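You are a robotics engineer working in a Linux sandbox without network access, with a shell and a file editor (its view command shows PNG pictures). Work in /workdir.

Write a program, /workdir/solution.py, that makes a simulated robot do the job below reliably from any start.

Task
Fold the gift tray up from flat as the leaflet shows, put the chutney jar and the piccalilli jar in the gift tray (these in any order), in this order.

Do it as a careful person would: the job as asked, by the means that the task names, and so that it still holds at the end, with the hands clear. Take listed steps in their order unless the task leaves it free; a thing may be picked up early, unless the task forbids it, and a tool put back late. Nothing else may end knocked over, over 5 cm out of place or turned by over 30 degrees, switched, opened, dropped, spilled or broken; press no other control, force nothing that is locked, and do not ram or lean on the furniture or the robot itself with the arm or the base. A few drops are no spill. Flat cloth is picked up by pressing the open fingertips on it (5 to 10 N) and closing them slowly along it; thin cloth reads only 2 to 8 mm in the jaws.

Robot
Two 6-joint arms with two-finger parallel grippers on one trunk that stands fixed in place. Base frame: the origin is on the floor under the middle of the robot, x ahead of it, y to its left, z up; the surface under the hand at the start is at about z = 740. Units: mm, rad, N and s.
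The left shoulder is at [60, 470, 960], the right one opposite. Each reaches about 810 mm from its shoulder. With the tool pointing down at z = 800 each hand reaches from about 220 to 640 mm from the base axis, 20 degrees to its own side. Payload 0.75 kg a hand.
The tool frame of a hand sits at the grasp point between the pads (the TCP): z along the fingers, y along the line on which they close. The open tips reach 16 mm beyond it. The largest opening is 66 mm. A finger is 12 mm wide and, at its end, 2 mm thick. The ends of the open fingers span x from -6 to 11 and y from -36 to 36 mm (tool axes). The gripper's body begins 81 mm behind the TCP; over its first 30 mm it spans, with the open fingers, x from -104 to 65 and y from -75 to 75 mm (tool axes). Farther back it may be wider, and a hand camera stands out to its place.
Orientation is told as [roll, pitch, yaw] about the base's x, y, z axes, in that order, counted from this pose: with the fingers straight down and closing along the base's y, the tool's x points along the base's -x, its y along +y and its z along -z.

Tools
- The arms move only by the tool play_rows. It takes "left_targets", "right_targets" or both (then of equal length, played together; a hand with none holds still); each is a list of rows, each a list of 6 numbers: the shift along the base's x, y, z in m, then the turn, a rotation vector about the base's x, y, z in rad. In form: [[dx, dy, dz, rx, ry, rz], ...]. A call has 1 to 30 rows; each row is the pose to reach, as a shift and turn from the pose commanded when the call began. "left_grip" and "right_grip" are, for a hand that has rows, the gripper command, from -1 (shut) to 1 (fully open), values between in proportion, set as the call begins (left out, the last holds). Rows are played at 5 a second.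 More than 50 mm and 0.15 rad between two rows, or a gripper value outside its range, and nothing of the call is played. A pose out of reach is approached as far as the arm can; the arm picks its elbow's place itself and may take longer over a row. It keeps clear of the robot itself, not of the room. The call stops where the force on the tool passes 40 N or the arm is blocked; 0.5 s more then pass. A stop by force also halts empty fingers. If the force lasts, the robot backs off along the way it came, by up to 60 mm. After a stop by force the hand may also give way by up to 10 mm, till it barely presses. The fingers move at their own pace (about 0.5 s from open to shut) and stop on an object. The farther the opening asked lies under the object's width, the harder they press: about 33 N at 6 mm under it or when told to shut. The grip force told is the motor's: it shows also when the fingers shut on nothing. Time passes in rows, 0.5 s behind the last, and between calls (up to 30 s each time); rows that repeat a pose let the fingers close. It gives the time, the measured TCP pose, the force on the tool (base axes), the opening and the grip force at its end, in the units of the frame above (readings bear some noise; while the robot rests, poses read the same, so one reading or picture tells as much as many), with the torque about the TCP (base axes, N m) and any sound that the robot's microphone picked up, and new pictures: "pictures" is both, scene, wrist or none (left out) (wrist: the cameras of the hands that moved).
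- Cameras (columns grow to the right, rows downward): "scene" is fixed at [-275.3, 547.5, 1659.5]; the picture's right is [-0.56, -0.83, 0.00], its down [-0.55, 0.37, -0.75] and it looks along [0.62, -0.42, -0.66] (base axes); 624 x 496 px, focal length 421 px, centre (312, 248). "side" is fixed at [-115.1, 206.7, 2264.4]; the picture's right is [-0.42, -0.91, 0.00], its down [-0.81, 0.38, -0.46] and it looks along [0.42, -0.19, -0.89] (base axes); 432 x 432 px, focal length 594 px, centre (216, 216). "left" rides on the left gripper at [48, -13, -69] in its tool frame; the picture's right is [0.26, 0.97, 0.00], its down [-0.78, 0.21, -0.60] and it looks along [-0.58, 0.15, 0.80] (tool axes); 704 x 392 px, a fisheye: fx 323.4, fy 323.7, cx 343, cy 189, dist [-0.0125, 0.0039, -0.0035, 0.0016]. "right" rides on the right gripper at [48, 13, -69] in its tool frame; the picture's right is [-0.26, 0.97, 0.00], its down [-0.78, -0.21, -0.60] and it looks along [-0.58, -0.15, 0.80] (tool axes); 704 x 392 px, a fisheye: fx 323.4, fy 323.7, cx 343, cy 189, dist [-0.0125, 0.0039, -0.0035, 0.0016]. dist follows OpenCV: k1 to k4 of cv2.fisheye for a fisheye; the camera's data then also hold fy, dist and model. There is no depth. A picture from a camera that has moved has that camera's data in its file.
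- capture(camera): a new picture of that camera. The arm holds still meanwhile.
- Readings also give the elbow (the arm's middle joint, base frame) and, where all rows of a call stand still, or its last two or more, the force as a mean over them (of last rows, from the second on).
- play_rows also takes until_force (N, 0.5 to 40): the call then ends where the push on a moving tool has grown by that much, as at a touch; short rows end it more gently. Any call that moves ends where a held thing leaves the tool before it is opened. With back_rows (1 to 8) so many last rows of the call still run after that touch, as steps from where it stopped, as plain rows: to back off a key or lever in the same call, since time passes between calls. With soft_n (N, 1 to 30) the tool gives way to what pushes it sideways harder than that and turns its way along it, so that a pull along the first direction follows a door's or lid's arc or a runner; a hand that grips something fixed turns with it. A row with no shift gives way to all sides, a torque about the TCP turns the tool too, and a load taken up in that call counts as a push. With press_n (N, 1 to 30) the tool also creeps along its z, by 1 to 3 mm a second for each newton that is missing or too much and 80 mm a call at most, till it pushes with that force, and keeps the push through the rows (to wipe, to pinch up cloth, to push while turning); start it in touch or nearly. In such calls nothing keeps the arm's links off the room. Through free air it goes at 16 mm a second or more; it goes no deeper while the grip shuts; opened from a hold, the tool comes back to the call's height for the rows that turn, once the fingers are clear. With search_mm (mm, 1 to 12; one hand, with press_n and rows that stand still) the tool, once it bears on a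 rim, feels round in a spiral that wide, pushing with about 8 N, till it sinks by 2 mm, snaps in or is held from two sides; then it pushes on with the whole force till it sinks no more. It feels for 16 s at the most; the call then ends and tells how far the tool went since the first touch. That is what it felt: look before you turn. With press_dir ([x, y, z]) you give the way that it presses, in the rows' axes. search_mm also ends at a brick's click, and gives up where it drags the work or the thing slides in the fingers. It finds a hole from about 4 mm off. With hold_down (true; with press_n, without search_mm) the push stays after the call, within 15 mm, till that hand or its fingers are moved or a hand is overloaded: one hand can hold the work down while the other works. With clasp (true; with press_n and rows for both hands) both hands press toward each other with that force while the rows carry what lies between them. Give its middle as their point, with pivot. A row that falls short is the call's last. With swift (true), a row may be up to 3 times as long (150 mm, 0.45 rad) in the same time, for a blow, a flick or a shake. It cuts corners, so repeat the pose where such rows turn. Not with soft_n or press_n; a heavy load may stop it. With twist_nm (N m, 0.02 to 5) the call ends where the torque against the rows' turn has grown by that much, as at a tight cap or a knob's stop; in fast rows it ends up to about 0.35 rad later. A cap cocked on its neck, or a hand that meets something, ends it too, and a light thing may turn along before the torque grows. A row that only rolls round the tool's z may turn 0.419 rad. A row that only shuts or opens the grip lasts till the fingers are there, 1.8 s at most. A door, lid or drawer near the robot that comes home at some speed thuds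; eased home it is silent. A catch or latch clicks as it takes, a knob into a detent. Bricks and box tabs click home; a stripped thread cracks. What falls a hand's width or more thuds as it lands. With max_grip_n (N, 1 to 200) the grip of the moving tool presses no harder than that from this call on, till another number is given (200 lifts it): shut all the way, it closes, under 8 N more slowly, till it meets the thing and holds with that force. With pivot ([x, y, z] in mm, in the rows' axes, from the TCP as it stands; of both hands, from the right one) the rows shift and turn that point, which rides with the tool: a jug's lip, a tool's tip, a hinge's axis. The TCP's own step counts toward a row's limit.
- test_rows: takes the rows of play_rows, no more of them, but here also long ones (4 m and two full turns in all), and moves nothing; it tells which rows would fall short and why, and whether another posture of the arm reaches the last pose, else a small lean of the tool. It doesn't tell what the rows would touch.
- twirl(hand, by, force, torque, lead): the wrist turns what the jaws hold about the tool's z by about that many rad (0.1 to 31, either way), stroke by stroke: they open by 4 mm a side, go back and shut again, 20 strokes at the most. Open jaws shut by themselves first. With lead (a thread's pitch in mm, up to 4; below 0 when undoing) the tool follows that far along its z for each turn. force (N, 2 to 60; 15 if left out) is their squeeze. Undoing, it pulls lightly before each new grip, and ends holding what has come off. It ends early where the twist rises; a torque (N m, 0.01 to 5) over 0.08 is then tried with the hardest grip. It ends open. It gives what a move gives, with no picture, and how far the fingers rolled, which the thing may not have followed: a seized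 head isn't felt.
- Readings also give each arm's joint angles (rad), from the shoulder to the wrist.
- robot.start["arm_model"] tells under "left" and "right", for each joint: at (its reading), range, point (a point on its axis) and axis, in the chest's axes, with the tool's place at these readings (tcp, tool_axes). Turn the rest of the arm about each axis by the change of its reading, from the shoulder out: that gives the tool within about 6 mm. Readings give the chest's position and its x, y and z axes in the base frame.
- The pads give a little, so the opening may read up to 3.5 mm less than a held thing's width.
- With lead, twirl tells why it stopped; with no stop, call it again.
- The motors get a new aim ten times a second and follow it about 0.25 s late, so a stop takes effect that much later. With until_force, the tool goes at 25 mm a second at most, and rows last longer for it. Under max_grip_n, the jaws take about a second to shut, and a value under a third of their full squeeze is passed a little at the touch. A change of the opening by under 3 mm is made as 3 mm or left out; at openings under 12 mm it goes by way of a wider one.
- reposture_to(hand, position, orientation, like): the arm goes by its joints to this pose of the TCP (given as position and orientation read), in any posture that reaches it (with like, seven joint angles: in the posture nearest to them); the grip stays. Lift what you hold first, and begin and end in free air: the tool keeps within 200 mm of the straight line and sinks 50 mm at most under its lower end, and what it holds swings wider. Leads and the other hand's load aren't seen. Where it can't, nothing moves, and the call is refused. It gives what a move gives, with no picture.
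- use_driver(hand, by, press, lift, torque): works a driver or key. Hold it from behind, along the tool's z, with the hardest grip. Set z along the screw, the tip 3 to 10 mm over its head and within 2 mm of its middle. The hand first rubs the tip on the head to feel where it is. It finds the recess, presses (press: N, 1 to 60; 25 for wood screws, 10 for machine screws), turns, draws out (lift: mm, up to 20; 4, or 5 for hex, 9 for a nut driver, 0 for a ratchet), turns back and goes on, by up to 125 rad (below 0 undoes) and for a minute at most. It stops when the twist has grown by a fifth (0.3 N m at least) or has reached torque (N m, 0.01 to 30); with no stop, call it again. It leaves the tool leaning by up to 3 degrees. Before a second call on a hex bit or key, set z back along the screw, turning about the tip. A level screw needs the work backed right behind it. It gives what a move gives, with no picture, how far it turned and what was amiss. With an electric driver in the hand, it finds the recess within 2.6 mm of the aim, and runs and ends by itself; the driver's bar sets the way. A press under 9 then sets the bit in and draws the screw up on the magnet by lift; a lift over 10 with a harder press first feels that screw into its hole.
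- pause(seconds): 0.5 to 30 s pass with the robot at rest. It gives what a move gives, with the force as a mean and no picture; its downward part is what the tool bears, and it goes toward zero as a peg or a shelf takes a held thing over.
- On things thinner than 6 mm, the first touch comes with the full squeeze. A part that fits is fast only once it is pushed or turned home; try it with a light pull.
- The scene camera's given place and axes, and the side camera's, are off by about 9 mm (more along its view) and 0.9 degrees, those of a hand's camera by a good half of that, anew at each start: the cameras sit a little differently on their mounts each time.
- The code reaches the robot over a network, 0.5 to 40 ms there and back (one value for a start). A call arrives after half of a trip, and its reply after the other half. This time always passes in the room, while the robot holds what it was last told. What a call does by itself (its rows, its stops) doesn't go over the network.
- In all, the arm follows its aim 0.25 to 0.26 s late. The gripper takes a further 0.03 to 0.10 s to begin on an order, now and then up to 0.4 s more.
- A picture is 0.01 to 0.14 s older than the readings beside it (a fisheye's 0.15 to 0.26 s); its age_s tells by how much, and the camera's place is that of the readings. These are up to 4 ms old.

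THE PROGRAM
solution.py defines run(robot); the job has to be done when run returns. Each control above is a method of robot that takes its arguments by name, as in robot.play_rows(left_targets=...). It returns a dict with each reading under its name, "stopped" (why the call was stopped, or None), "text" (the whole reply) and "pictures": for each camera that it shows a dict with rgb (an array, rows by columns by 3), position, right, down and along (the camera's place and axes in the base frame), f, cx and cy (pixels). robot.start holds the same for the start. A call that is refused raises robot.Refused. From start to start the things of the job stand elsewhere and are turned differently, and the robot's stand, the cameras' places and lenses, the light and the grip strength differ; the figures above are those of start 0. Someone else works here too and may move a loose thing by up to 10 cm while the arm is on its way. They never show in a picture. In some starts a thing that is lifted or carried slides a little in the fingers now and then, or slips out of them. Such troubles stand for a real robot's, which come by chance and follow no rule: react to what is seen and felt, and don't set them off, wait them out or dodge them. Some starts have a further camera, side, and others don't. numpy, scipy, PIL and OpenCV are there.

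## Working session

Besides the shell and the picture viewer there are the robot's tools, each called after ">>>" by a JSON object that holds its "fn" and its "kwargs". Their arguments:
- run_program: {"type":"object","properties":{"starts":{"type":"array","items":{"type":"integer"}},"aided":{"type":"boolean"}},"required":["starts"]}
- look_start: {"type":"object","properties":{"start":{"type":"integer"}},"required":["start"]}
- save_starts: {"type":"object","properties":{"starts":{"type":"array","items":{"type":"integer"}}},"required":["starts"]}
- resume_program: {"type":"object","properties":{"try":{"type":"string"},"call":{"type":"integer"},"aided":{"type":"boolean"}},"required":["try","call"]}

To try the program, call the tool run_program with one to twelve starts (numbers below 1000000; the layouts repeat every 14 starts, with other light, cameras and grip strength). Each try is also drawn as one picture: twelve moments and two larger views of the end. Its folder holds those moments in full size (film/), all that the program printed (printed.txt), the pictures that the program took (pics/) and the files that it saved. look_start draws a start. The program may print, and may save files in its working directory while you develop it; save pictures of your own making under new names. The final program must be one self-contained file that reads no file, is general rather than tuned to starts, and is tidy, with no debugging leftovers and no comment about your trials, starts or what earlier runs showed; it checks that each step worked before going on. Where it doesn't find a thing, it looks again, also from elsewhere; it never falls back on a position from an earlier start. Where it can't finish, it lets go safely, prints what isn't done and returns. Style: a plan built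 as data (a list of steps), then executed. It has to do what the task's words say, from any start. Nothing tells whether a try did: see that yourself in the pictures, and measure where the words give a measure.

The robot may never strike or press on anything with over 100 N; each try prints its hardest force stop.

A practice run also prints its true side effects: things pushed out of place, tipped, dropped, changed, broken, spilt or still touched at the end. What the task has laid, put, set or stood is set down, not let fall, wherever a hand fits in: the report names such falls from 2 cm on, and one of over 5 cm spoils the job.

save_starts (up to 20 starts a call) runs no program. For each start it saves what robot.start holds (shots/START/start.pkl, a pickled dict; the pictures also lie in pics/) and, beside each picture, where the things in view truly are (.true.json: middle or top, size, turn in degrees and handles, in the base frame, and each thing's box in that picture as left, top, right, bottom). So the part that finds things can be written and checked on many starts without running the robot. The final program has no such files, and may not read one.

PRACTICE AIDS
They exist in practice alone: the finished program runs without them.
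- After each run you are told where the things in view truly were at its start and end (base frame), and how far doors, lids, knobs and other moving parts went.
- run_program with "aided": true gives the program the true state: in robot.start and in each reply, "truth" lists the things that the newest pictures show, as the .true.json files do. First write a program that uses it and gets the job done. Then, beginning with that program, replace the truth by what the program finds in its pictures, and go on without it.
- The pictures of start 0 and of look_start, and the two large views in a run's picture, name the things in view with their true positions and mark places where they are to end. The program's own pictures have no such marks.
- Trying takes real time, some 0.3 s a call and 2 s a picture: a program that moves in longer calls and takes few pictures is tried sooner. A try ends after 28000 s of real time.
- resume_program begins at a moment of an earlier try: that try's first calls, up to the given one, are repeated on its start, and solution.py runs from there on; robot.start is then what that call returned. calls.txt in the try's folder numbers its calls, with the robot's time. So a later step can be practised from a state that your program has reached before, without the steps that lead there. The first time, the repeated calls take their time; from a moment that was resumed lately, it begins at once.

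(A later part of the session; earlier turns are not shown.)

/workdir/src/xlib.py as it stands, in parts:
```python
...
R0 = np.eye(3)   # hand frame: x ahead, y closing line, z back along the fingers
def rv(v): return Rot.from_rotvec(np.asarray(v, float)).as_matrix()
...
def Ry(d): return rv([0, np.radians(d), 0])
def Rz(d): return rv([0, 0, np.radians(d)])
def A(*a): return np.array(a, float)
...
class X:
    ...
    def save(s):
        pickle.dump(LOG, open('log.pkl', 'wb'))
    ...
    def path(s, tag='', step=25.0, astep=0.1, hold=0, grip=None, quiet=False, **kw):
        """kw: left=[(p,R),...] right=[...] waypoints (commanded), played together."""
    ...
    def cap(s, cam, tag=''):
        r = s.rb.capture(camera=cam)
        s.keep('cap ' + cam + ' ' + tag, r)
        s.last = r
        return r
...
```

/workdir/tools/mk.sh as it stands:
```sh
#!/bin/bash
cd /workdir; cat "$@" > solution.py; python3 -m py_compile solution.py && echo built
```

>>> {"fn": "run_program", "kwargs": {"starts": [2], "aided": true}}

```text
start 2: the program ran to its end; ended at 35 s after 21 calls; force stops 0; side effects: none; picture: runs/003_start2/film.png
truly, at the start (base frame, mm): gift tray middle [474.0, 33.0, 741.0], turned 91.0 degrees; chutney jar middle [283.0, 237.0, 762.0], turned -19.0 degrees; gift tray inside top [470.0, 33.0, 742.0], turned 91.0 degrees; piccalilli jar middle [439.0, -322.0, 762.0], turned -104.0 degrees; gift tray left back ear middle [395.0, -76.0, 741.0], turned to 0.0 degrees (shut 90.0, open 0.0); gift tray left inner wall middle [477.0, -135.0, 741.0], turned to -0.0 degrees (shut 90.0, open 0.0); gift tray left wall top middle [477.0, -107.0, 741.0], turned to -0.0 degrees (shut 90.0, open 0.0); gift tray left outer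 wall middle [476.0, -79.0, 741.0], turned to 0.0 degrees (shut 90.0, open 0.0); gift tray back wall middle [392.0, 32.0, 741.0], turned to -0.0 degrees (shut 90.0, open 0.0); gift tray left front ear middle [556.0, -73.0, 741.0], turned to -0.0 degrees (shut 90.0, open 0.0); gift tray right back ear middle [391.0, 139.0, 741.0], turned to -0.0 degrees (shut 90.0, open 0.0); gift tray right inner wall middle [470.0, 201.0, 741.0], turned to -0.0 degrees (shut 90.0, open 0.0); gift tray right wall top middle [471.0, 174.0, 741.0], turned to -0.0 degrees (shut 90.0, open 0.0); gift tray right outer wall middle [471.0, 145.0, 741.0], turned to 0.0 degrees (shut 90.0, open 0.0); gift tray front wall middle [556.0, 35.0, 741.0], turned to -0.0 degrees (shut 90.0, open 0.0); gift tray right front ear middle [552.0, 143.0, 741.0], turned to -0.0 degrees (shut 90.0, open 0.0)
truly, at the end (base frame, mm): gift tray middle [474.0, 33.0, 741.0], turned 91.0 degrees; chutney jar middle [283.0, 237.0, 762.0], turned -19.0 degrees; gift tray inside top [470.0, 33.0, 742.0], turned 91.0 degrees; piccalilli jar middle [439.0, -322.0, 762.0], turned -104.0 degrees; gift tray back wall middle [392.0, 32.0, 741.0], turned to -0.0 degrees (shut 90.0, open 0.0); gift tray right back ear middle [391.0, 139.0, 741.0], turned to -0.0 degrees (shut 90.0, open 0.0); gift tray right outer wall middle [471.0, 145.0, 741.0], turned to 0.0 degrees (shut 90.0, open 0.0); gift tray right wall top middle [471.0, 174.0, 741.0], turned to -0.0 degrees (shut 90.0, open 0.0); gift tray left back ear middle [395.0, -76.0, 741.0], turned to 0.0 degrees (shut 90.0, open 0.0); gift tray right inner wall middle [470.0, 201.0, 741.0], turned to -0.0 degrees (shut 90.0, open 0.0); gift tray front wall middle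 [556.0, 35.0, 741.0], turned to -0.0 degrees (shut 90.0, open 0.0); gift tray left outer wall middle [476.0, -79.0, 741.0], turned to 0.0 degrees (shut 90.0, open 0.0); gift tray right front ear middle [552.0, 143.0, 741.0], turned to -0.0 degrees (shut 90.0, open 0.0); gift tray left inner wall middle [477.0, -135.0, 741.0], turned to -0.0 degrees (shut 90.0, open 0.0); gift tray left wall top middle [477.0, -107.0, 741.0], turned to -0.0 degrees (shut 90.0, open 0.0); gift tray left front ear middle [556.0, -73.0, 741.0], turned to -0.0 degrees (shut 90.0, open 0.0)
truly, parts that move: gift tray left back ear turns from 90 (shut) to 0 (open) degrees: 0 at the start, 0 to 0 on the way, 0 at the end; gift tray left inner wall turns from 90 (shut) to 0 (open) degrees: -0 at the start, -0 to -0 on the way, -0 at the end; gift tray left wall top turns from 90 (shut) to 0 (open) degrees: -0 at the start, -0 to -0 on the way, -0 at the end; gift tray left outer wall turns from 90 (shut) to 0 (open) degrees: 0 at the start, 0 to 0 on the way, 0 at the end; gift tray back wall turns from 90 (shut) to 0 (open) degrees: -0 at the start, -0 to -0 on the way, -0 at the end; gift tray left front ear turns from 90 (shut) to 0 (open) degrees: -0 at the start, -0 to -0 on the way, -0 at the end; gift tray right back ear turns from 90 (shut) to 0 (open) degrees: -0 at the start, -0 to -0 on the way, -0 at the end; gift tray right inner wall turns from 90 (shut) to 0 (open) degrees: -0 at the start, -0 to -0 on the way, -0 at the end
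, 1.585, 0.002, 1.319, 0.7]
right_elbow: [161.1, -385.0, 1236.1]
left joints allow a turn about the tool's z of: [3.665, -2.269]
right joints allow a turn about the tool's z of: [2.269, -3.665]
chest position: [0.0, 0.1, 959.9]
chest axes: [[1.0, 0.0, 0.0], [0.0, 1.0, 0.0], [0.0, 0.0, 1.0]]
['stopped', 'text', 'time', 'left_position', 'left_orientation', 'left_contact_force', 'left_mean force', 'left_ft_torque', 'left_gripper_width', 'left_grasp_force', 'left_joint angles', 'left_elbow', 'right_position', 'right_orientation', 'right_contact_force', 'right_mean force', 'right_ft_torque', 'right_gripper_width', 'right_grasp_force', 'right_joint angles', 'right_elbow', "left joints allow a turn about the tool's z of", "right joints allow a turn about the tool's z of", 'chest position', 'chest axes', 'truth', 'pictures']
taken
['stopped', 'text', 'taken', 'truth', 'pictures']
lookb          t=3.8 | l p[347.7 282.4 958.9] e[ 17.7 -47.6  -1.1] a[0.1 0.3 0.2] F[ 4.2 -3.2  1.2] w66.0 | r p[434.3 -75.4 926.9] e[ -45.7 -105.4   26.9] a[ -0.  -13.6  -0.2] F[-4.7 -4.2  0.4] w66.0 // right hand out of reach, approached as far as the arm can: row 7 (row 7: the arm is stretched; short by 24.0 mm and 0.052 rad)
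lookb          t=6.2 | r p[ 431.7 -206.5  839.8] e[ -48.3 -106.5   19.8] a[ -0.2 -12.6  -0.4] F[ 8.4  4.7 -2.1] w66.0
lookb          t=7.9 | r p[ 420.2 -255.3  798. ] e[ -49.8 -105.3   23. ] a[  0.  -12.9   0.1] F[ 5.6  3.4 -3.2] w66.0
leaf           t=10.8 | r p[ 493.6 -106.   958. ] e[ -46.4 -106.    28. ] a[  0.  -13.6   0.4] F[-6.4 -5.5 -1.2] w66.0
see            t=13.2 | r p[ 335.1 -165.4  924.2] e[ -44.9 -105.4   24.2] a[ -0.7 -13.8   0.4] F[ 4.   5.9 -1.2] w66.0
see            t=17.7 | l p[395.6  74.7 898.4] e[ 15.6 -45.3  -1.6] a[ 0.   1.1 -0.5] F[-4.2  2.6  0.4] w66.0
see            t=21.8 | r p[ 332.2 -166.9  930.8] e[ -47.8 -106.9   30.8] a[14.1  1.6 -0.1] F[-3.8 -3.6  0. ] w66.0
see            t=23.8 | r p[ 332.7 -167.2  930.8] e[ -47.3 -107.2   30.8] a[14.   1.5 -0. ] F[-1.4 -1.8 -0.3] w0.0
see            t=26.3 | r p[ 334.8 -165.5  924.8] e[ -45.2 -105.5   24.8] a[ 9.6 -8.5  0.2] F[ 5.6  5.1 -0.3] w0.0
see            t=28.9 | r p[ 333.6 -167.2  930.1] e[ -46.4 -107.2   30.1] a[  0.3 -13.8   0.3] F[-2.2 -3.1 -0.2] w0.0
see            t=33.0 | r p[ 333.1 -165.7  930.9] e[ -46.9 -105.7   30.9] a[-15.4  -0.3   0.4] F[-4.  -5.1  0.2] w0.0
see            t=35.0 | r p[ 333.  -165.5  930.9] e[ -47.  -105.5   30.9] a[-15.3  -0.2   0.1] F[-1.  -1.8  0.3] w66.0
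```

```bash
cd /workdir; cat > tools/mont.py <<'E'
import sys
from PIL import Image, ImageDraw
# usage: mont.py out cols scale [crop=l,t,r,b] files...
out,cols,sc=sys.argv[1],int(sys.argv[2]),float(sys.argv[3]); fs=sys.argv[4:]; crop=None
if fs[0].startswith('crop='): crop=tuple(map(int,fs.pop(0)[5:].split(',')))
ims=[Image.open(f).convert('RGB') for f in fs]
if crop: ims=[i.crop(crop) for i in ims]
ims=[i.resize((int(i.width*sc),int(i.height*sc)),Image.LANCZOS) for i in ims]
w=max(i.width for i in ims);h=max(i.height for i in ims)
M=Image.new('RGB',(w*cols,h*((len(ims)+cols-1)//cols)))
for k,i in enumerate(ims):
    ImageDraw.Draw(i).text((3,3),fs[k].split('/')[-1],fill=(0,255,255)); M.paste(i,((k%cols)*w,(k//cols)*h))
M.save(out)
E
ls runs/003_start2/pics/*.png | xargs -n1 basename | tr '\n' ' '; cd runs/003_start2/pics; python3 /workdir/tools/mont.py /workdir/view/a.png 2 1 00[3-9]_right.png 0[12]*_left.png 01*_right.png
```

```text
000_left.png 000_right.png 000_scene.png 000_side.png 001_left.png 001_right.png 001_scene.png 002_scene.png 003_left.png 003_right.png 004_right.png 005_right.png 007_right.png 010_left.png 010_scene.png 012_left.png 015_left.png 016_right.png 018_left.png 021_left.png 023_left.png 026_left.png 
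```

View /workdir/view/a.png

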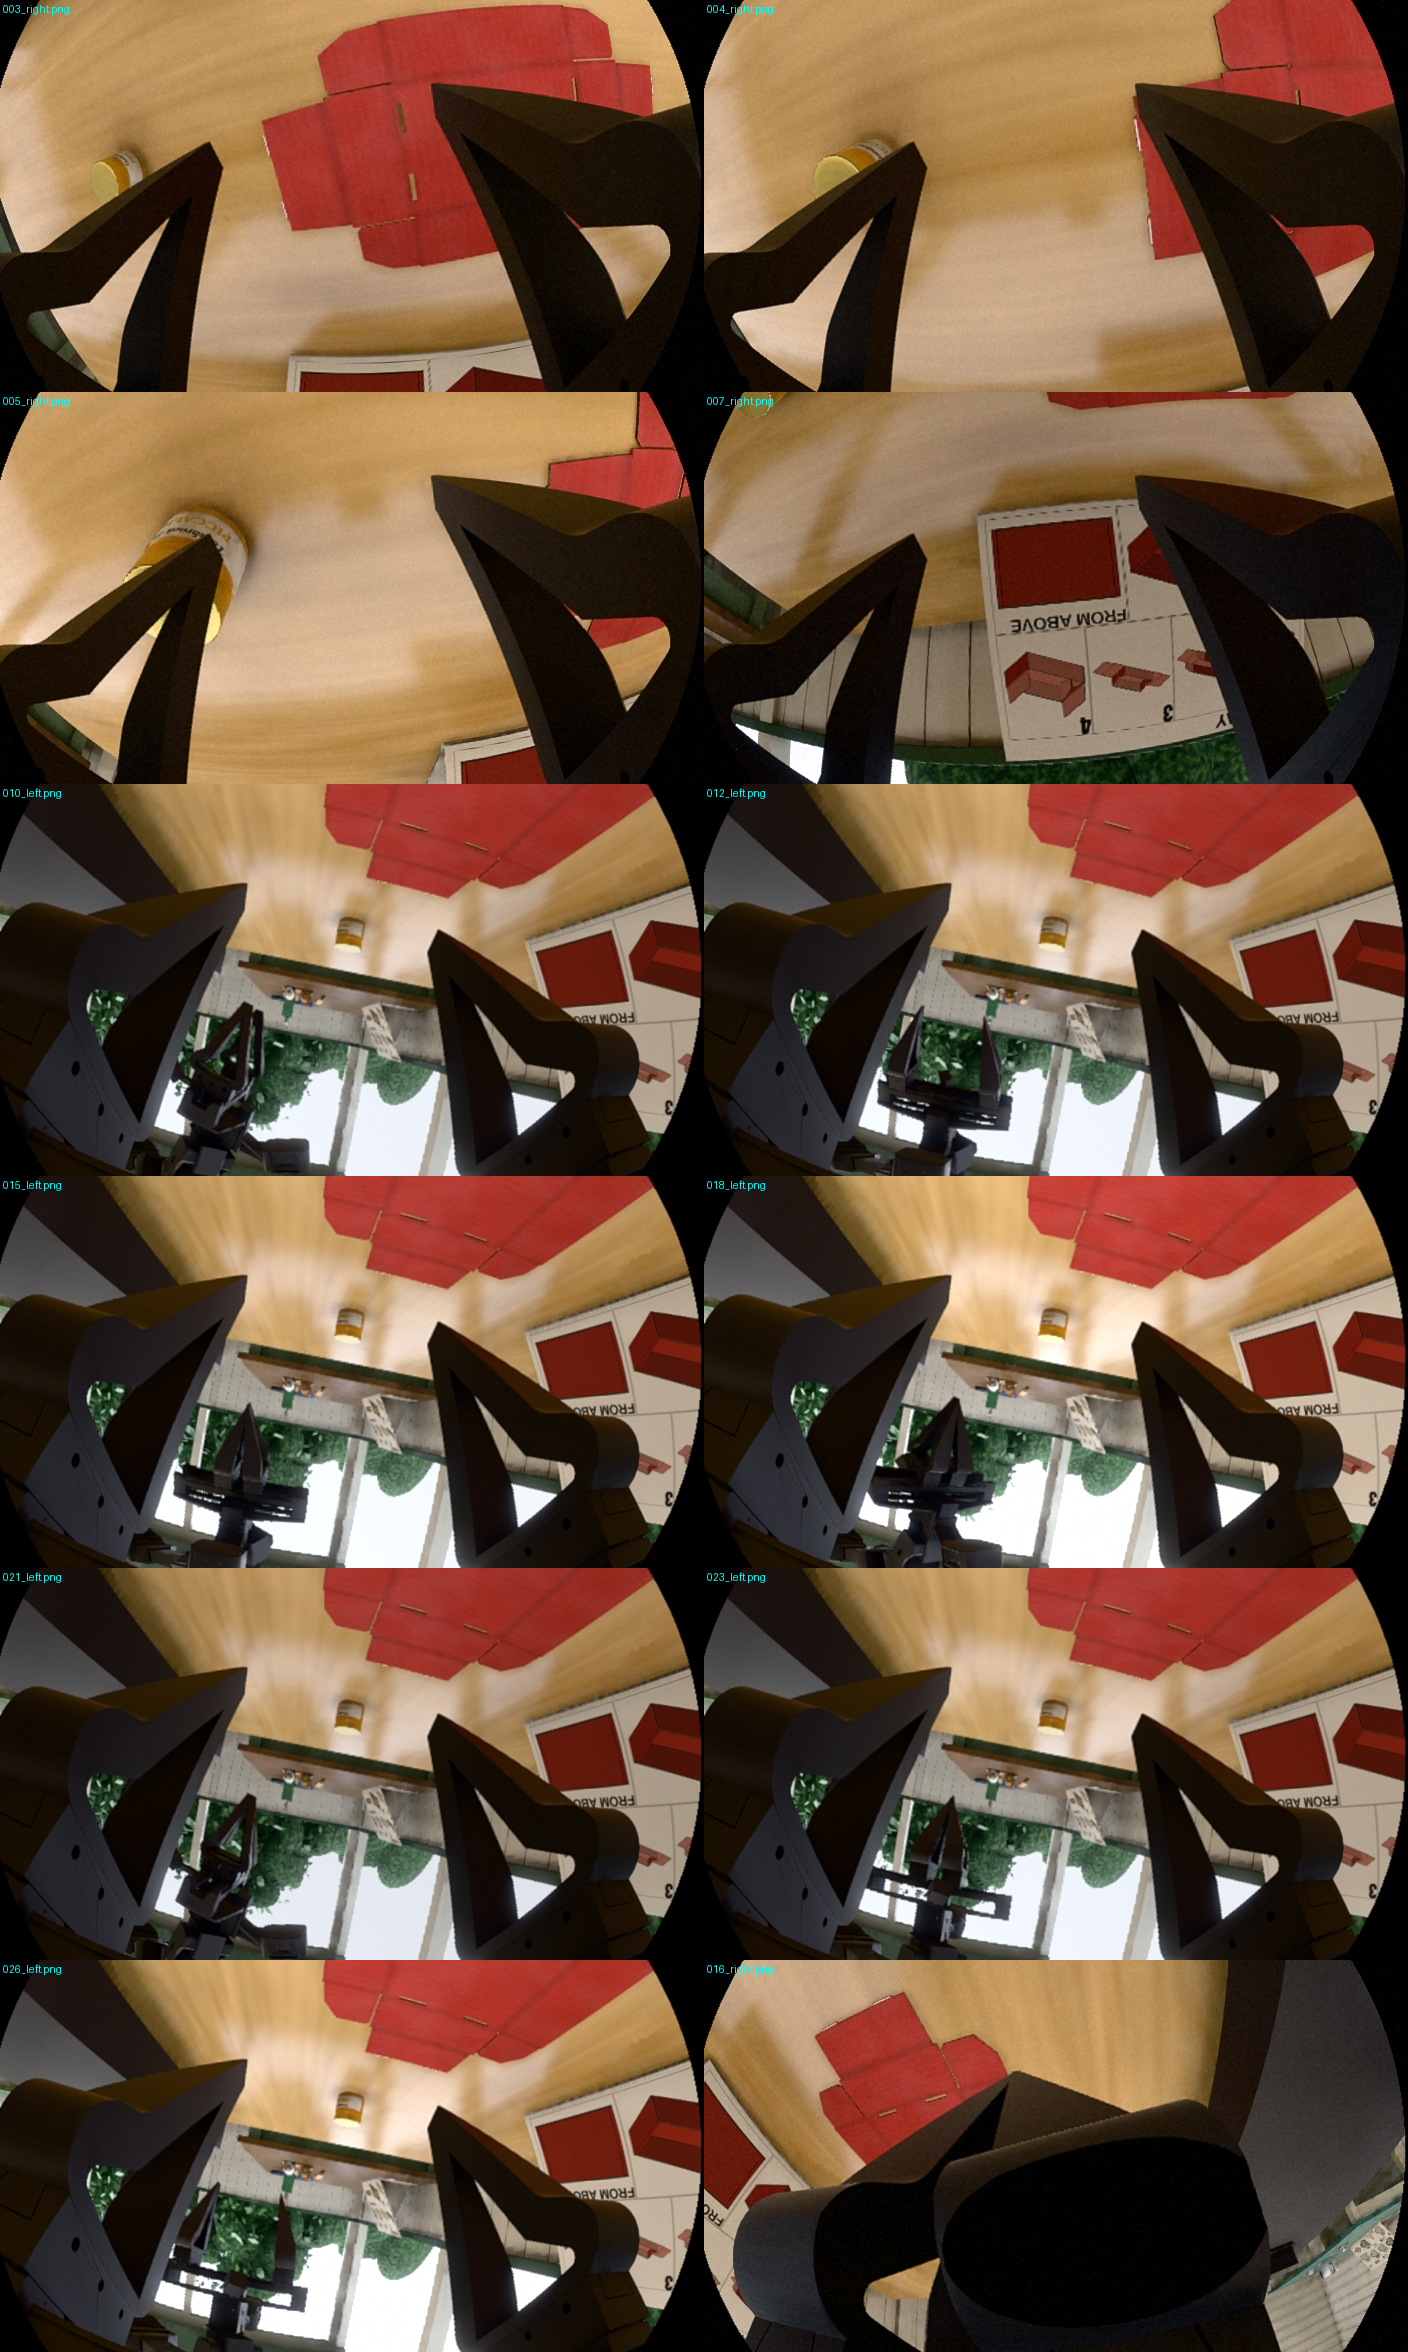

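```bash
cd /workdir; cat >> src/xlib.py <<'E'

FLIP = np.diag([-1.0, 1.0, -1.0])
SIDE = {'left': 1.0, 'right': -1.0}
def ik(h, p, H):
    """joint angles (6) and the smallest margin (rad / reach)"""
    T = H @ FLIP
    w = np.asarray(p, float) - 199.7 * T[:, 2] - A(60, 470 * SIDE[h], 960)
    a1 = np.arctan2(w[1], w[0]); r = np.hypot(w[0], w[1]); d = np.linalg.norm(w)
    l1, l2, off = np.hypot(59.55, 300), 300.0, np.arctan2(59.55, 300)
    c = np.clip((d * d - l1 * l1 - l2 * l2) / (2 * l1 * l2), -1, 1)
    b = np.arccos(c)
    u = np.arctan2(r, w[2]) - np.arctan2(l2 * np.sin(b), l1 + l2 * np.cos(b))
    q2, q3 = u - off, b + off
    M = (rv([0, 0, a1]) @ rv([0, q2 + q3, 0])).T @ T
    q5 = np.arccos(np.clip(M[2, 2], -1, 1)); a4 = np.arctan2(M[1, 2], M[0, 2]); a6 = np.arctan2(M[2, 1], -M[2, 0])
    s = -SIDE[h]
    return A(s * a1, q2, q3, s * a4, q5, s * a6), d
def okpose(h, p, H):
    q, d = ik(h, p, H)
    return d < 596 and q[1] < 1.2 and abs(q[4]) < 2.15 and abs(q[5]) < 3.0
E
cat > /tmp/t.py <<'E'
exec(open('/workdir/src/xlib.py').read())
np.set_printoptions(precision=2)
print(ik('right',A(380,-199.3,957.4),R0), ik('left',A(380.6,199.9,965.3),R0))
for h,p,H in [('right',A(480,-30,900),Rz(50)@Ry(-15)),('right',A(400,-30,900),Rz(50)@Ry(10)),('right',A(380,-100,850),Rz(90)@Ry(15)),('left',A(380,30,860),Rz(-90)@Ry(-50)),('right',A(380,-70,900),R0)]:
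    print(ik(h,p,H))
E
python3 /tmp/t.py
cat > exp/e1.py <<'E'
def run(robot):
    x = X(robot)
    try:
        r = x.path('up', left=(A(380, 200, 960), R0), right=(A(380, -200, 960), R0), hold=2)
        for p, H in [(A(420, -60, 940), Rz(60) @ Ry(0)), (A(430, -60, 860), Rz(90) @ Ry(0)), (A(450, -90, 800), Rz(90) @ Ry(5)), (A(470, -110, 790), Rz(0)), (A(400, -100, 800), Rz(0)), (A(470, -160, 775), Rz(90)@Ry(-30))]:
            print(ik('right', p, H))
            x.path('lookb', right=(p, H), hold=3, pictures='wrist')
        x.path('see', right=[(A(400, -160, 860), R0), (A(380, -70, 880), R0)], hold=2)
        x.path('see', left=(A(385, 45, 900), Rz(-90) @ Ry(-55)), hold=3, pictures='both')
        for a in (45, 90):
            x.path('see', right=(None, Rz(a)), hold=3); x.cap('left')
        x.path('see', right=(None, Rz(90)), grip={'right': -1}, hold=6); x.cap('left')
        x.path('see', right=(None, Rz(180)), hold=3); x.cap('left')
        x.path('see', right=(None, Rz(0)), hold=3); x.cap('left')
        for g in (-0.7, -0.3, 0.3):
            x.path('see', right=(None, None), grip={'right': g}, hold=6); x.cap('right')
    finally:
        x.save()
E
tools/mk.sh src/xlib.py exp/e1.py
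```

```text
(array([0.7 , 0.24, 1.6 , 0.  , 1.3 , 0.7 ]), np.float64(463.17048696997085)) (array([ 0.7 ,  0.24,  1.58, -0.  ,  1.33,  0.7 ]), np.float64(466.651229506577))
(array([ 0.8 ,  0.81,  0.86,  0.02,  1.21, -0.07]), np.float64(572.348236466621))
(array([0.91, 1.15, 0.2 , 0.01, 1.97, 0.04]), np.float64(606.3120895037908))
(array([ 0.92,  0.74,  1.17, -0.16,  1.45, -0.61]), np.float64(535.8086091086783))
(array([ 0.73,  0.54,  1.76,  1.32,  0.63, -1.89]), np.float64(430.7964329160153))
(array([0.9 , 0.61, 1.2 , 0.  , 1.33, 0.9 ]), np.float64(530.9577101803872))
built
```

>>> {"fn": "run_program", "kwargs": {"starts": [2]}}

```text
start 2: the program ran to its end; ended at 56 s after 26 calls; force stops 0; side effects: none; picture: runs/004_start2/film.png
truly, at the start (base frame, mm): gift tray middle [474.0, 33.0, 741.0], turned 91.0 degrees; chutney jar middle [283.0, 237.0, 762.0], turned -19.0 degrees; gift tray inside top [470.0, 33.0, 742.0], turned 91.0 degrees; piccalilli jar middle [439.0, -322.0, 762.0], turned -104.0 degrees; gift tray left back ear middle [395.0, -76.0, 741.0], turned to 0.0 degrees (shut 90.0, open 0.0); gift tray left inner wall middle [477.0, -135.0, 741.0], turned to -0.0 degrees (shut 90.0, open 0.0); gift tray left wall top middle [477.0, -107.0, 741.0], turned to -0.0 degrees (shut 90.0, open 0.0); gift tray left outer wall middle [476.0, -79.0, 741.0], turned to 0.0 degrees (shut 90.0, open 0.0); gift tray back wall middle [392.0, 32.0, 741.0], turned to -0.0 degrees (shut 90.0, open 0.0); gift tray left front ear middle [556.0, -73.0, 741.0], turned to -0.0 degrees (shut 90.0, open 0.0); gift tray right back ear middle [391.0, 139.0, 741.0], turned to -0.0 degrees (shut 90.0, open 0.0); gift tray right inner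 wall middle [470.0, 201.0, 741.0], turned to -0.0 degrees (shut 90.0, open 0.0); gift tray right wall top middle [471.0, 174.0, 741.0], turned to -0.0 degrees (shut 90.0, open 0.0); gift tray right outer wall middle [471.0, 145.0, 741.0], turned to 0.0 degrees (shut 90.0, open 0.0); gift tray front wall middle [556.0, 35.0, 741.0], turned to -0.0 degrees (shut 90.0, open 0.0); gift tray right front ear middle [552.0, 143.0, 741.0], turned to -0.0 degrees (shut 90.0, open 0.0)
truly, at the end (base frame, mm): gift tray middle [474.0, 33.0, 741.0], turned 91.0 degrees; chutney jar middle [283.0, 237.0, 762.0], turned -19.0 degrees; gift tray inside top [470.0, 33.0, 742.0], turned 91.0 degrees; piccalilli jar middle [439.0, -322.0, 762.0], turned -104.0 degrees; gift tray left back ear middle [395.0, -76.0, 741.0], turned to 0.0 degrees (shut 90.0, open 0.0); gift tray back wall middle [392.0, 32.0, 741.0], turned to -0.0 degrees (shut 90.0, open 0.0); gift tray left outer wall middle [476.0, -79.0, 741.0], turned to 0.0 degrees (shut 90.0, open 0.0); gift tray left wall top middle [477.0, -107.0, 741.0], turned to -0.0 degrees (shut 90.0, open 0.0); gift tray left inner wall middle [477.0, -135.0, 741.0], turned to -0.0 degrees (shut 90.0, open 0.0); gift tray right back ear middle [391.0, 139.0, 741.0], turned to -0.0 degrees (shut 90.0, open 0.0); gift tray right outer wall middle [471.0, 145.0, 741.0], turned to 0.0 degrees (shut 90.0, open 0.0); gift tray left front ear middle [556.0, -73.0, 741.0], turned to -0.0 degrees (shut 90.0, open 0.0); gift tray right wall top middle [471.0, 174.0, 741.0], turned to -0.0 degrees (shut 90.0, open 0.0); gift tray front wall middle [556.0, 35.0, 741.0], turned to -0.0 degrees (shut 90.0, open 0.0); gift tray right inner wall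 middle [470.0, 201.0, 741.0], turned to -0.0 degrees (shut 90.0, open 0.0); gift tray right front ear middle [552.0, 143.0, 741.0], turned to -0.0 degrees (shut 90.0, open 0.0)
truly, parts that move: gift tray left back ear turns from 90 (shut) to 0 (open) degrees: 0 at the start, 0 to 0 on the way, 0 at the end; gift tray left inner wall turns from 90 (shut) to 0 (open) degrees: -0 at the start, -0 to -0 on the way, -0 at the end; gift tray left wall top turns from 90 (shut) to 0 (open) degrees: -0 at the start, -0 to -0 on the way, -0 at the end; gift tray left outer wall turns from 90 (shut) to 0 (open) degrees: 0 at the start, 0 to 0 on the way, 0 at the end; gift tray back wall turns from 90 (shut) to 0 (open) degrees: -0 at the start, -0 to -0 on the way, -0 at the end; gift tray left front ear turns from 90 (shut) to 0 (open) degrees: -0 at the start, -0 to -0 on the way, -0 at the end; gift tray right back ear turns from 90 (shut) to 0 (open) degrees: -0 at the start, -0 to -0 on the way, -0 at the end; gift tray right inner wall turns from 90 (shut) to 0 (open) degrees: -0 at the start, -0 to -0 on the way, -0 at the end
up             t=1.8 | l p[381.3 200.8 964.7] e[1.3 0.8 4.7] a[-0.2 -0.3 -0.3] F[0.5 1.1 0.5] w66.0 | r p[ 380.1 -199.5  956.9] e[ 0.1  0.5 -3.1] a[-0.5  0.7 -0.1] F[6.  5.4 0.4] w66.0
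(array([ 0.9,  0.7,  0.8,  0. ,  1.6, -0.2]), np.float64(574.4493798412528))
lookb          t=5.1 | r p[419.6 -62.4 941.3] e[-0.4 -2.4  1.3] a[ 0.3  1.2 -0.5] F[-7.2 -6.2 -1.1] w66.0
(array([ 0.8,  0.8,  1. ,  0. ,  1.4, -0.7]), np.float64(561.1952334081251))
lookb          t=7.4 | r p[428.4 -59.8 864. ] e[-1.6  0.2  4. ] a[ 0.3  1.4 -0.2] F[-2.7 -2.4  1.9] w66.0
(array([ 0.8,  0.9,  1. , -0.1,  1.3, -0.8]), np.float64(558.1640129938894))
lookb          t=9.2 | r p[449.1 -90.2 805.3] e[-0.9 -0.2  5.3] a[ 0.6  1.3 -0.3] F[1.2 1.  2. ] w66.0
(array([0.7, 0.9, 1.1, 0. , 1.2, 0.7]), np.float64(546.4266556455678))
lookb          t=13.5 | r p[ 464.2 -113.5  777.1] e[ -5.8  -3.5 -12.9] a[-0.8  1.2  0.3] F[ 6.8  6.5 -3.4] w66.0
(array([0.8, 0.7, 1.4, 0. , 1.1, 0.8]), np.float64(504.05960957013804))
lookb          t=15.2 | r p[ 396.3 -103.3  790.9] e[-3.7 -3.3 -9.1] a[-0.8  0.9  0.1] F[ 5.8  6.7 -3.6] w66.0
(array([ 0.5,  0.7,  1.6,  0.7,  0.7, -1.6]), np.float64(460.8777917623843))
lookb          t=19.8 | r p[ 466.  -162.3  778.3] e[-4.  -2.3  3.3] a[0.4 1.7 0.3] F[-5.2 -2.9  1.4] w66.0
see            t=24.9 | r p[377.8 -71.9 881.5] e[-2.2 -1.9  1.5] a[ 0.1 -0.2  0.4] F[-5.2 -6.4  0.1] w66.0
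see            t=29.6 | l p[381.7  47.6 900. ] e[-3.3  2.6  0. ] a[-0.   1.1 -0.5] F[-4.1  3.2  1.5] w66.0
see            t=32.4 | r p[377.9 -71.1 881.6] e[-2.1 -1.1  1.6] a[ 0.4  0.7 -0.3] F[-2.9 -3.8  0.4] w66.0
see            t=35.1 | r p[377.8 -71.5 881.6] e[-2.2 -1.5  1.6] a[ 0.   1.5 -0.3] F[-4.7 -6.   0. ] w66.0
see            t=37.5 | r p[378.1 -71.5 881.6] e[-1.9 -1.5  1.6] a[-0.   1.5  0.1] F[-4.2 -4.9 -1.3] w0.0
see            t=41.8 | r p[379.1 -71.9 881.6] e[-0.9 -1.9  1.6] a[-1.8  1.5 -0.5] F[-4.2 -4.9 -0.7] w0.0
see            t=49.9 | r p[379.4 -72.8 869.4] e[ -0.6  -2.8 -10.6] a[-0.7  0.5  0.2] F[ 5.8  7.4 -2.5] w0.0
see            t=52.1 | r p[378.9 -73.3 869.9] e[ -1.1  -3.3 -10.1] a[-0.8  0.5  0.2] F[ 2.7  3.3 -1.7] w9.9
see            t=54.0 | r p[378.5 -73.8 870.4] e[-1.5 -3.8 -9.6] a[-1.   0.6  0.2] F[ 1.   1.1 -2.1] w23.1
see            t=56.1 | r p[379.3 -73.  870.9] e[-0.7 -3.  -9.1] a[-0.7  0.4  0.2] F[ 4.1  5.  -1.1] w42.8
```

```bash
cd /workdir/runs/004_start2/pics; ls *.png | tr '\n' ' '; python3 /workdir/tools/mont.py /workdir/view/a.png 2 1 $(ls 0*_right.png | sed -n 2,7p); python3 /workdir/tools/mont.py /workdir/view/b.png 3 2 crop=190,100,490,392 $(ls 0*_left.png | tail -6)
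```

```text
000_left.png 000_right.png 000_scene.png 000_side.png 002_right.png 004_right.png 005_right.png 006_right.png 008_right.png 009_right.png 013_left.png 013_scene.png 015_left.png 018_left.png 020_left.png 023_left.png 027_left.png 029_right.png 032_right.png 034_right.png 
```

View /workdir/view/a.png

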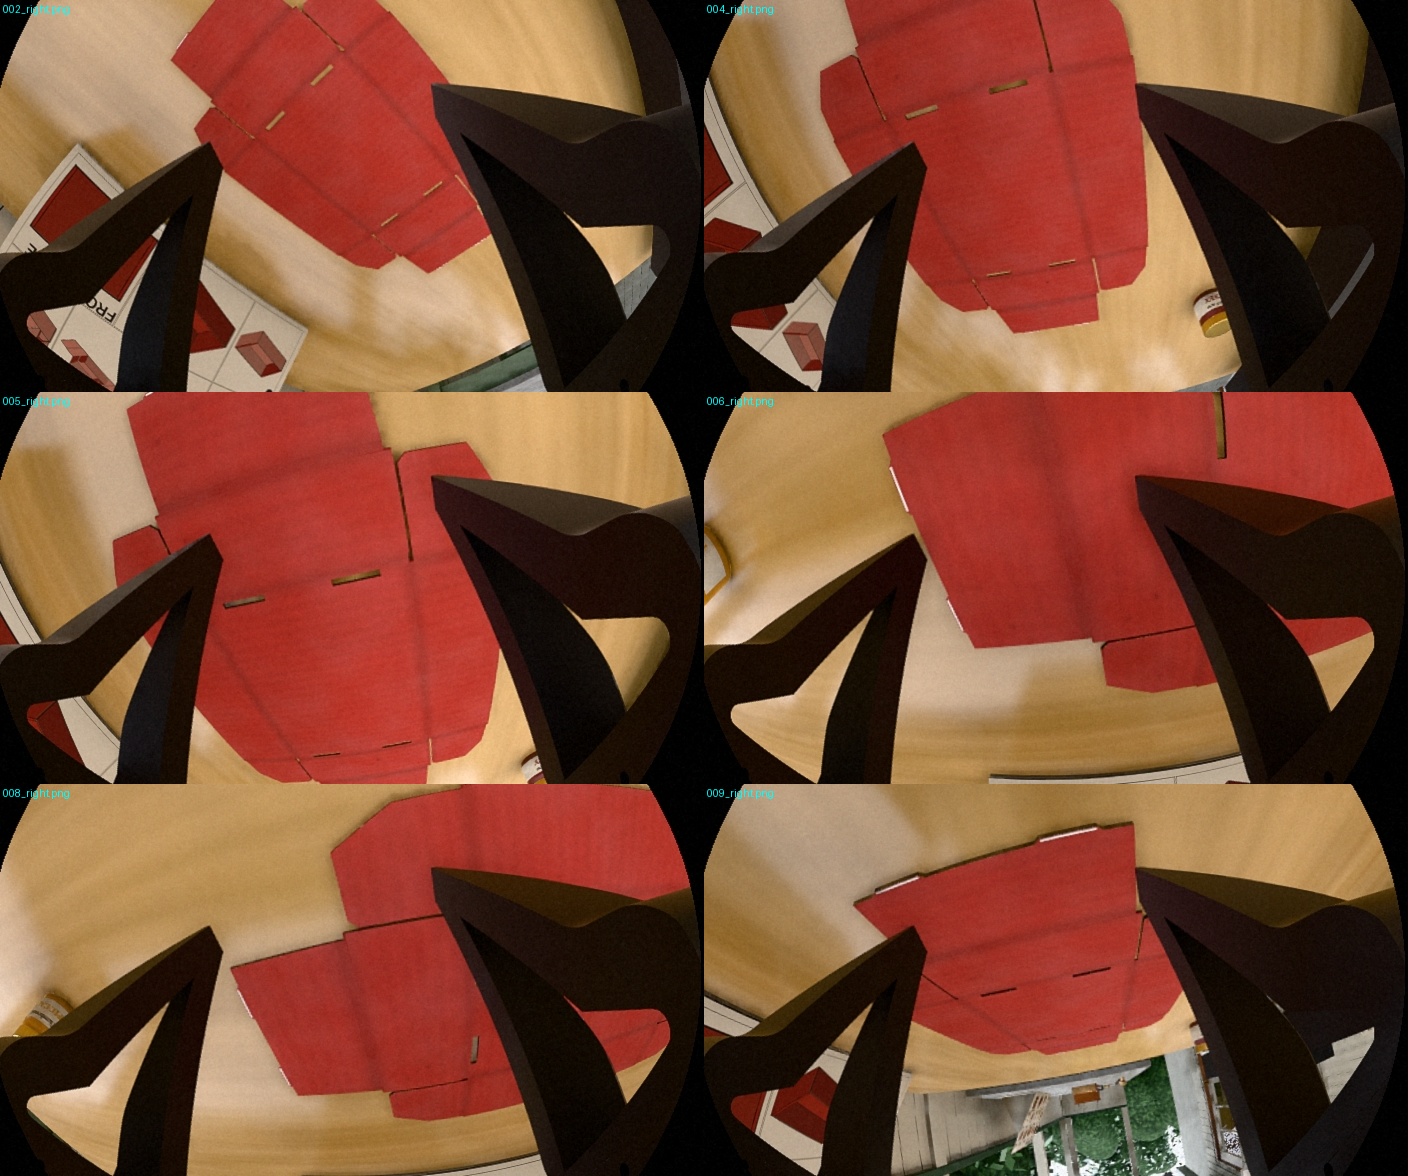

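View /workdir/view/b.png

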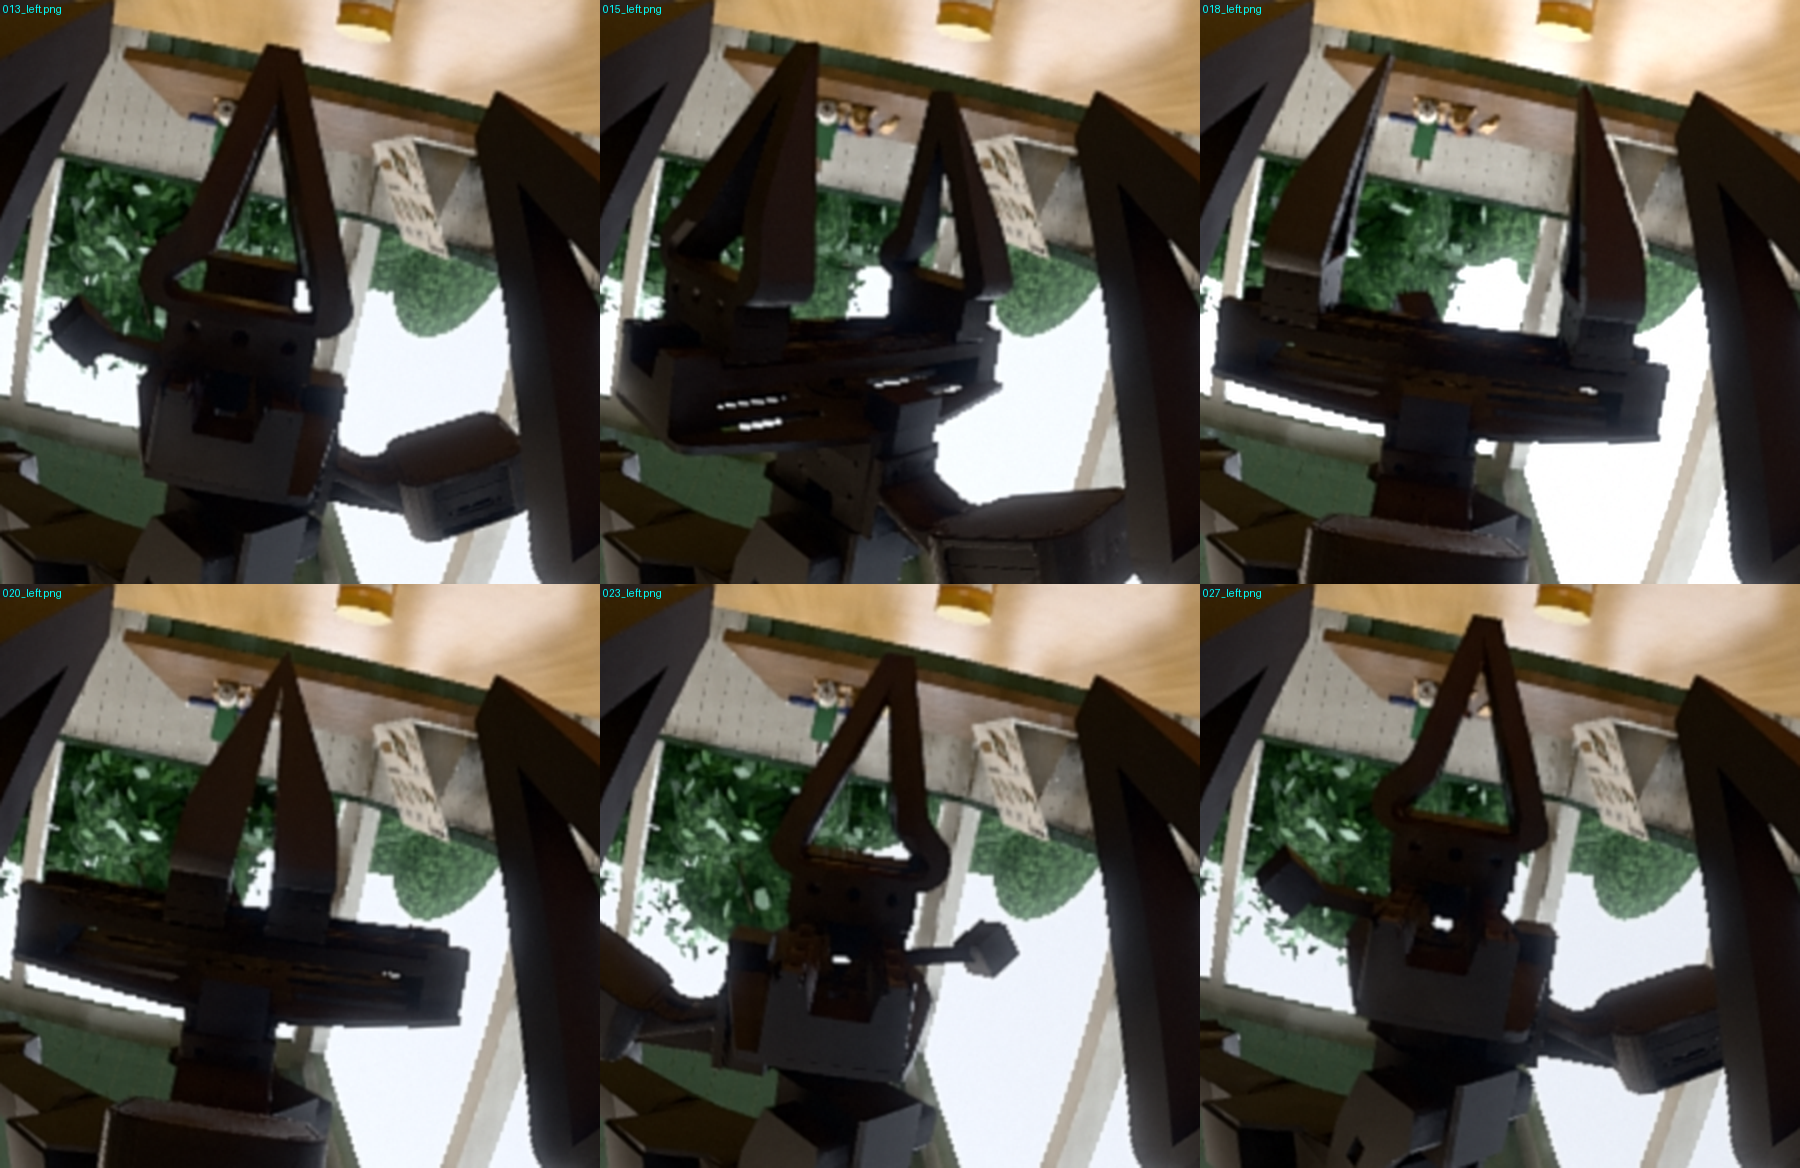

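```bash
cd /workdir; cat > tools/vt.py <<'E'
import json,numpy as np,cv2,pickle
from scipy.optimize import least_squares
exec(open('/workdir/src/xlib.py').read())
def loadpic(f):
    d=json.load(open(f.replace('.png','.json'))); d['rgb']=cv2.imread(f)[:,:,::-1].copy(); return d
def campose(d):
    R=np.array([d['right'],d['down'],d['along']],float).T
    u,_,v=np.linalg.svd(R); return np.array(d['position'],float),u@v
def proj(d,Pc):
    if d.get('model')=='fisheye':
        r=np.hypot(Pc[...,0],Pc[...,1])+1e-9; th=np.arctan2(r,Pc[...,2]); k=d['dist']; t2=th*th
        s=th*(1+t2*(k[0]+t2*(k[1]+t2*(k[2]+t2*k[3]))))/r
        return np.stack([d['cx']+d['f']*s*Pc[...,0],d['cy']+d['fy']*s*Pc[...,1]],-1)
    return np.stack([d['cx']+d['f']*Pc[...,0]/Pc[...,2],d['cy']+d['f']*Pc[...,1]/Pc[...,2]],-1)
def rect(d,p,R,c,yaw,z=742,sc=3,X=220,Y=130):
    xs,ys=np.meshgrid(np.arange(-X,X,1/sc),np.arange(Y,-Y,-1/sc))
    P=np.stack([xs,ys,0*xs],-1)@Rz(yaw).T+A(c[0],c[1],z)
    uv=proj(d,(P-p)@R).astype(np.float32)
    return cv2.remap(d['rgb'],uv[...,0],uv[...,1],cv2.INTER_CUBIC)
E
cat > /tmp/t.py <<'E'
exec(open('/workdir/tools/vt.py').read())
out=[]
for f in ['002_right','004_right','005_right','000_scene']:
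    d=loadpic(f'/workdir/runs/004_start2/pics/{f}.png'); p,R=campose(d)
    im=rect(d,p,R,(474,33),91,sc=2)
    for x in range(-200,201,50): cv2.line(im,((x+220)*2,0),((x+220)*2,520),(0,255,255),1)
    for y in range(-100,101,50): cv2.line(im,(0,(130-y)*2),(880,(130-y)*2),(0,255,255),1)
    out.append(im)
cv2.imwrite('/workdir/view/a.png',np.vstack([np.hstack(out[:2]),np.hstack(out[2:])])[:,:,::-1])
E
python3 /tmp/t.py
```

```text
(no output)
```

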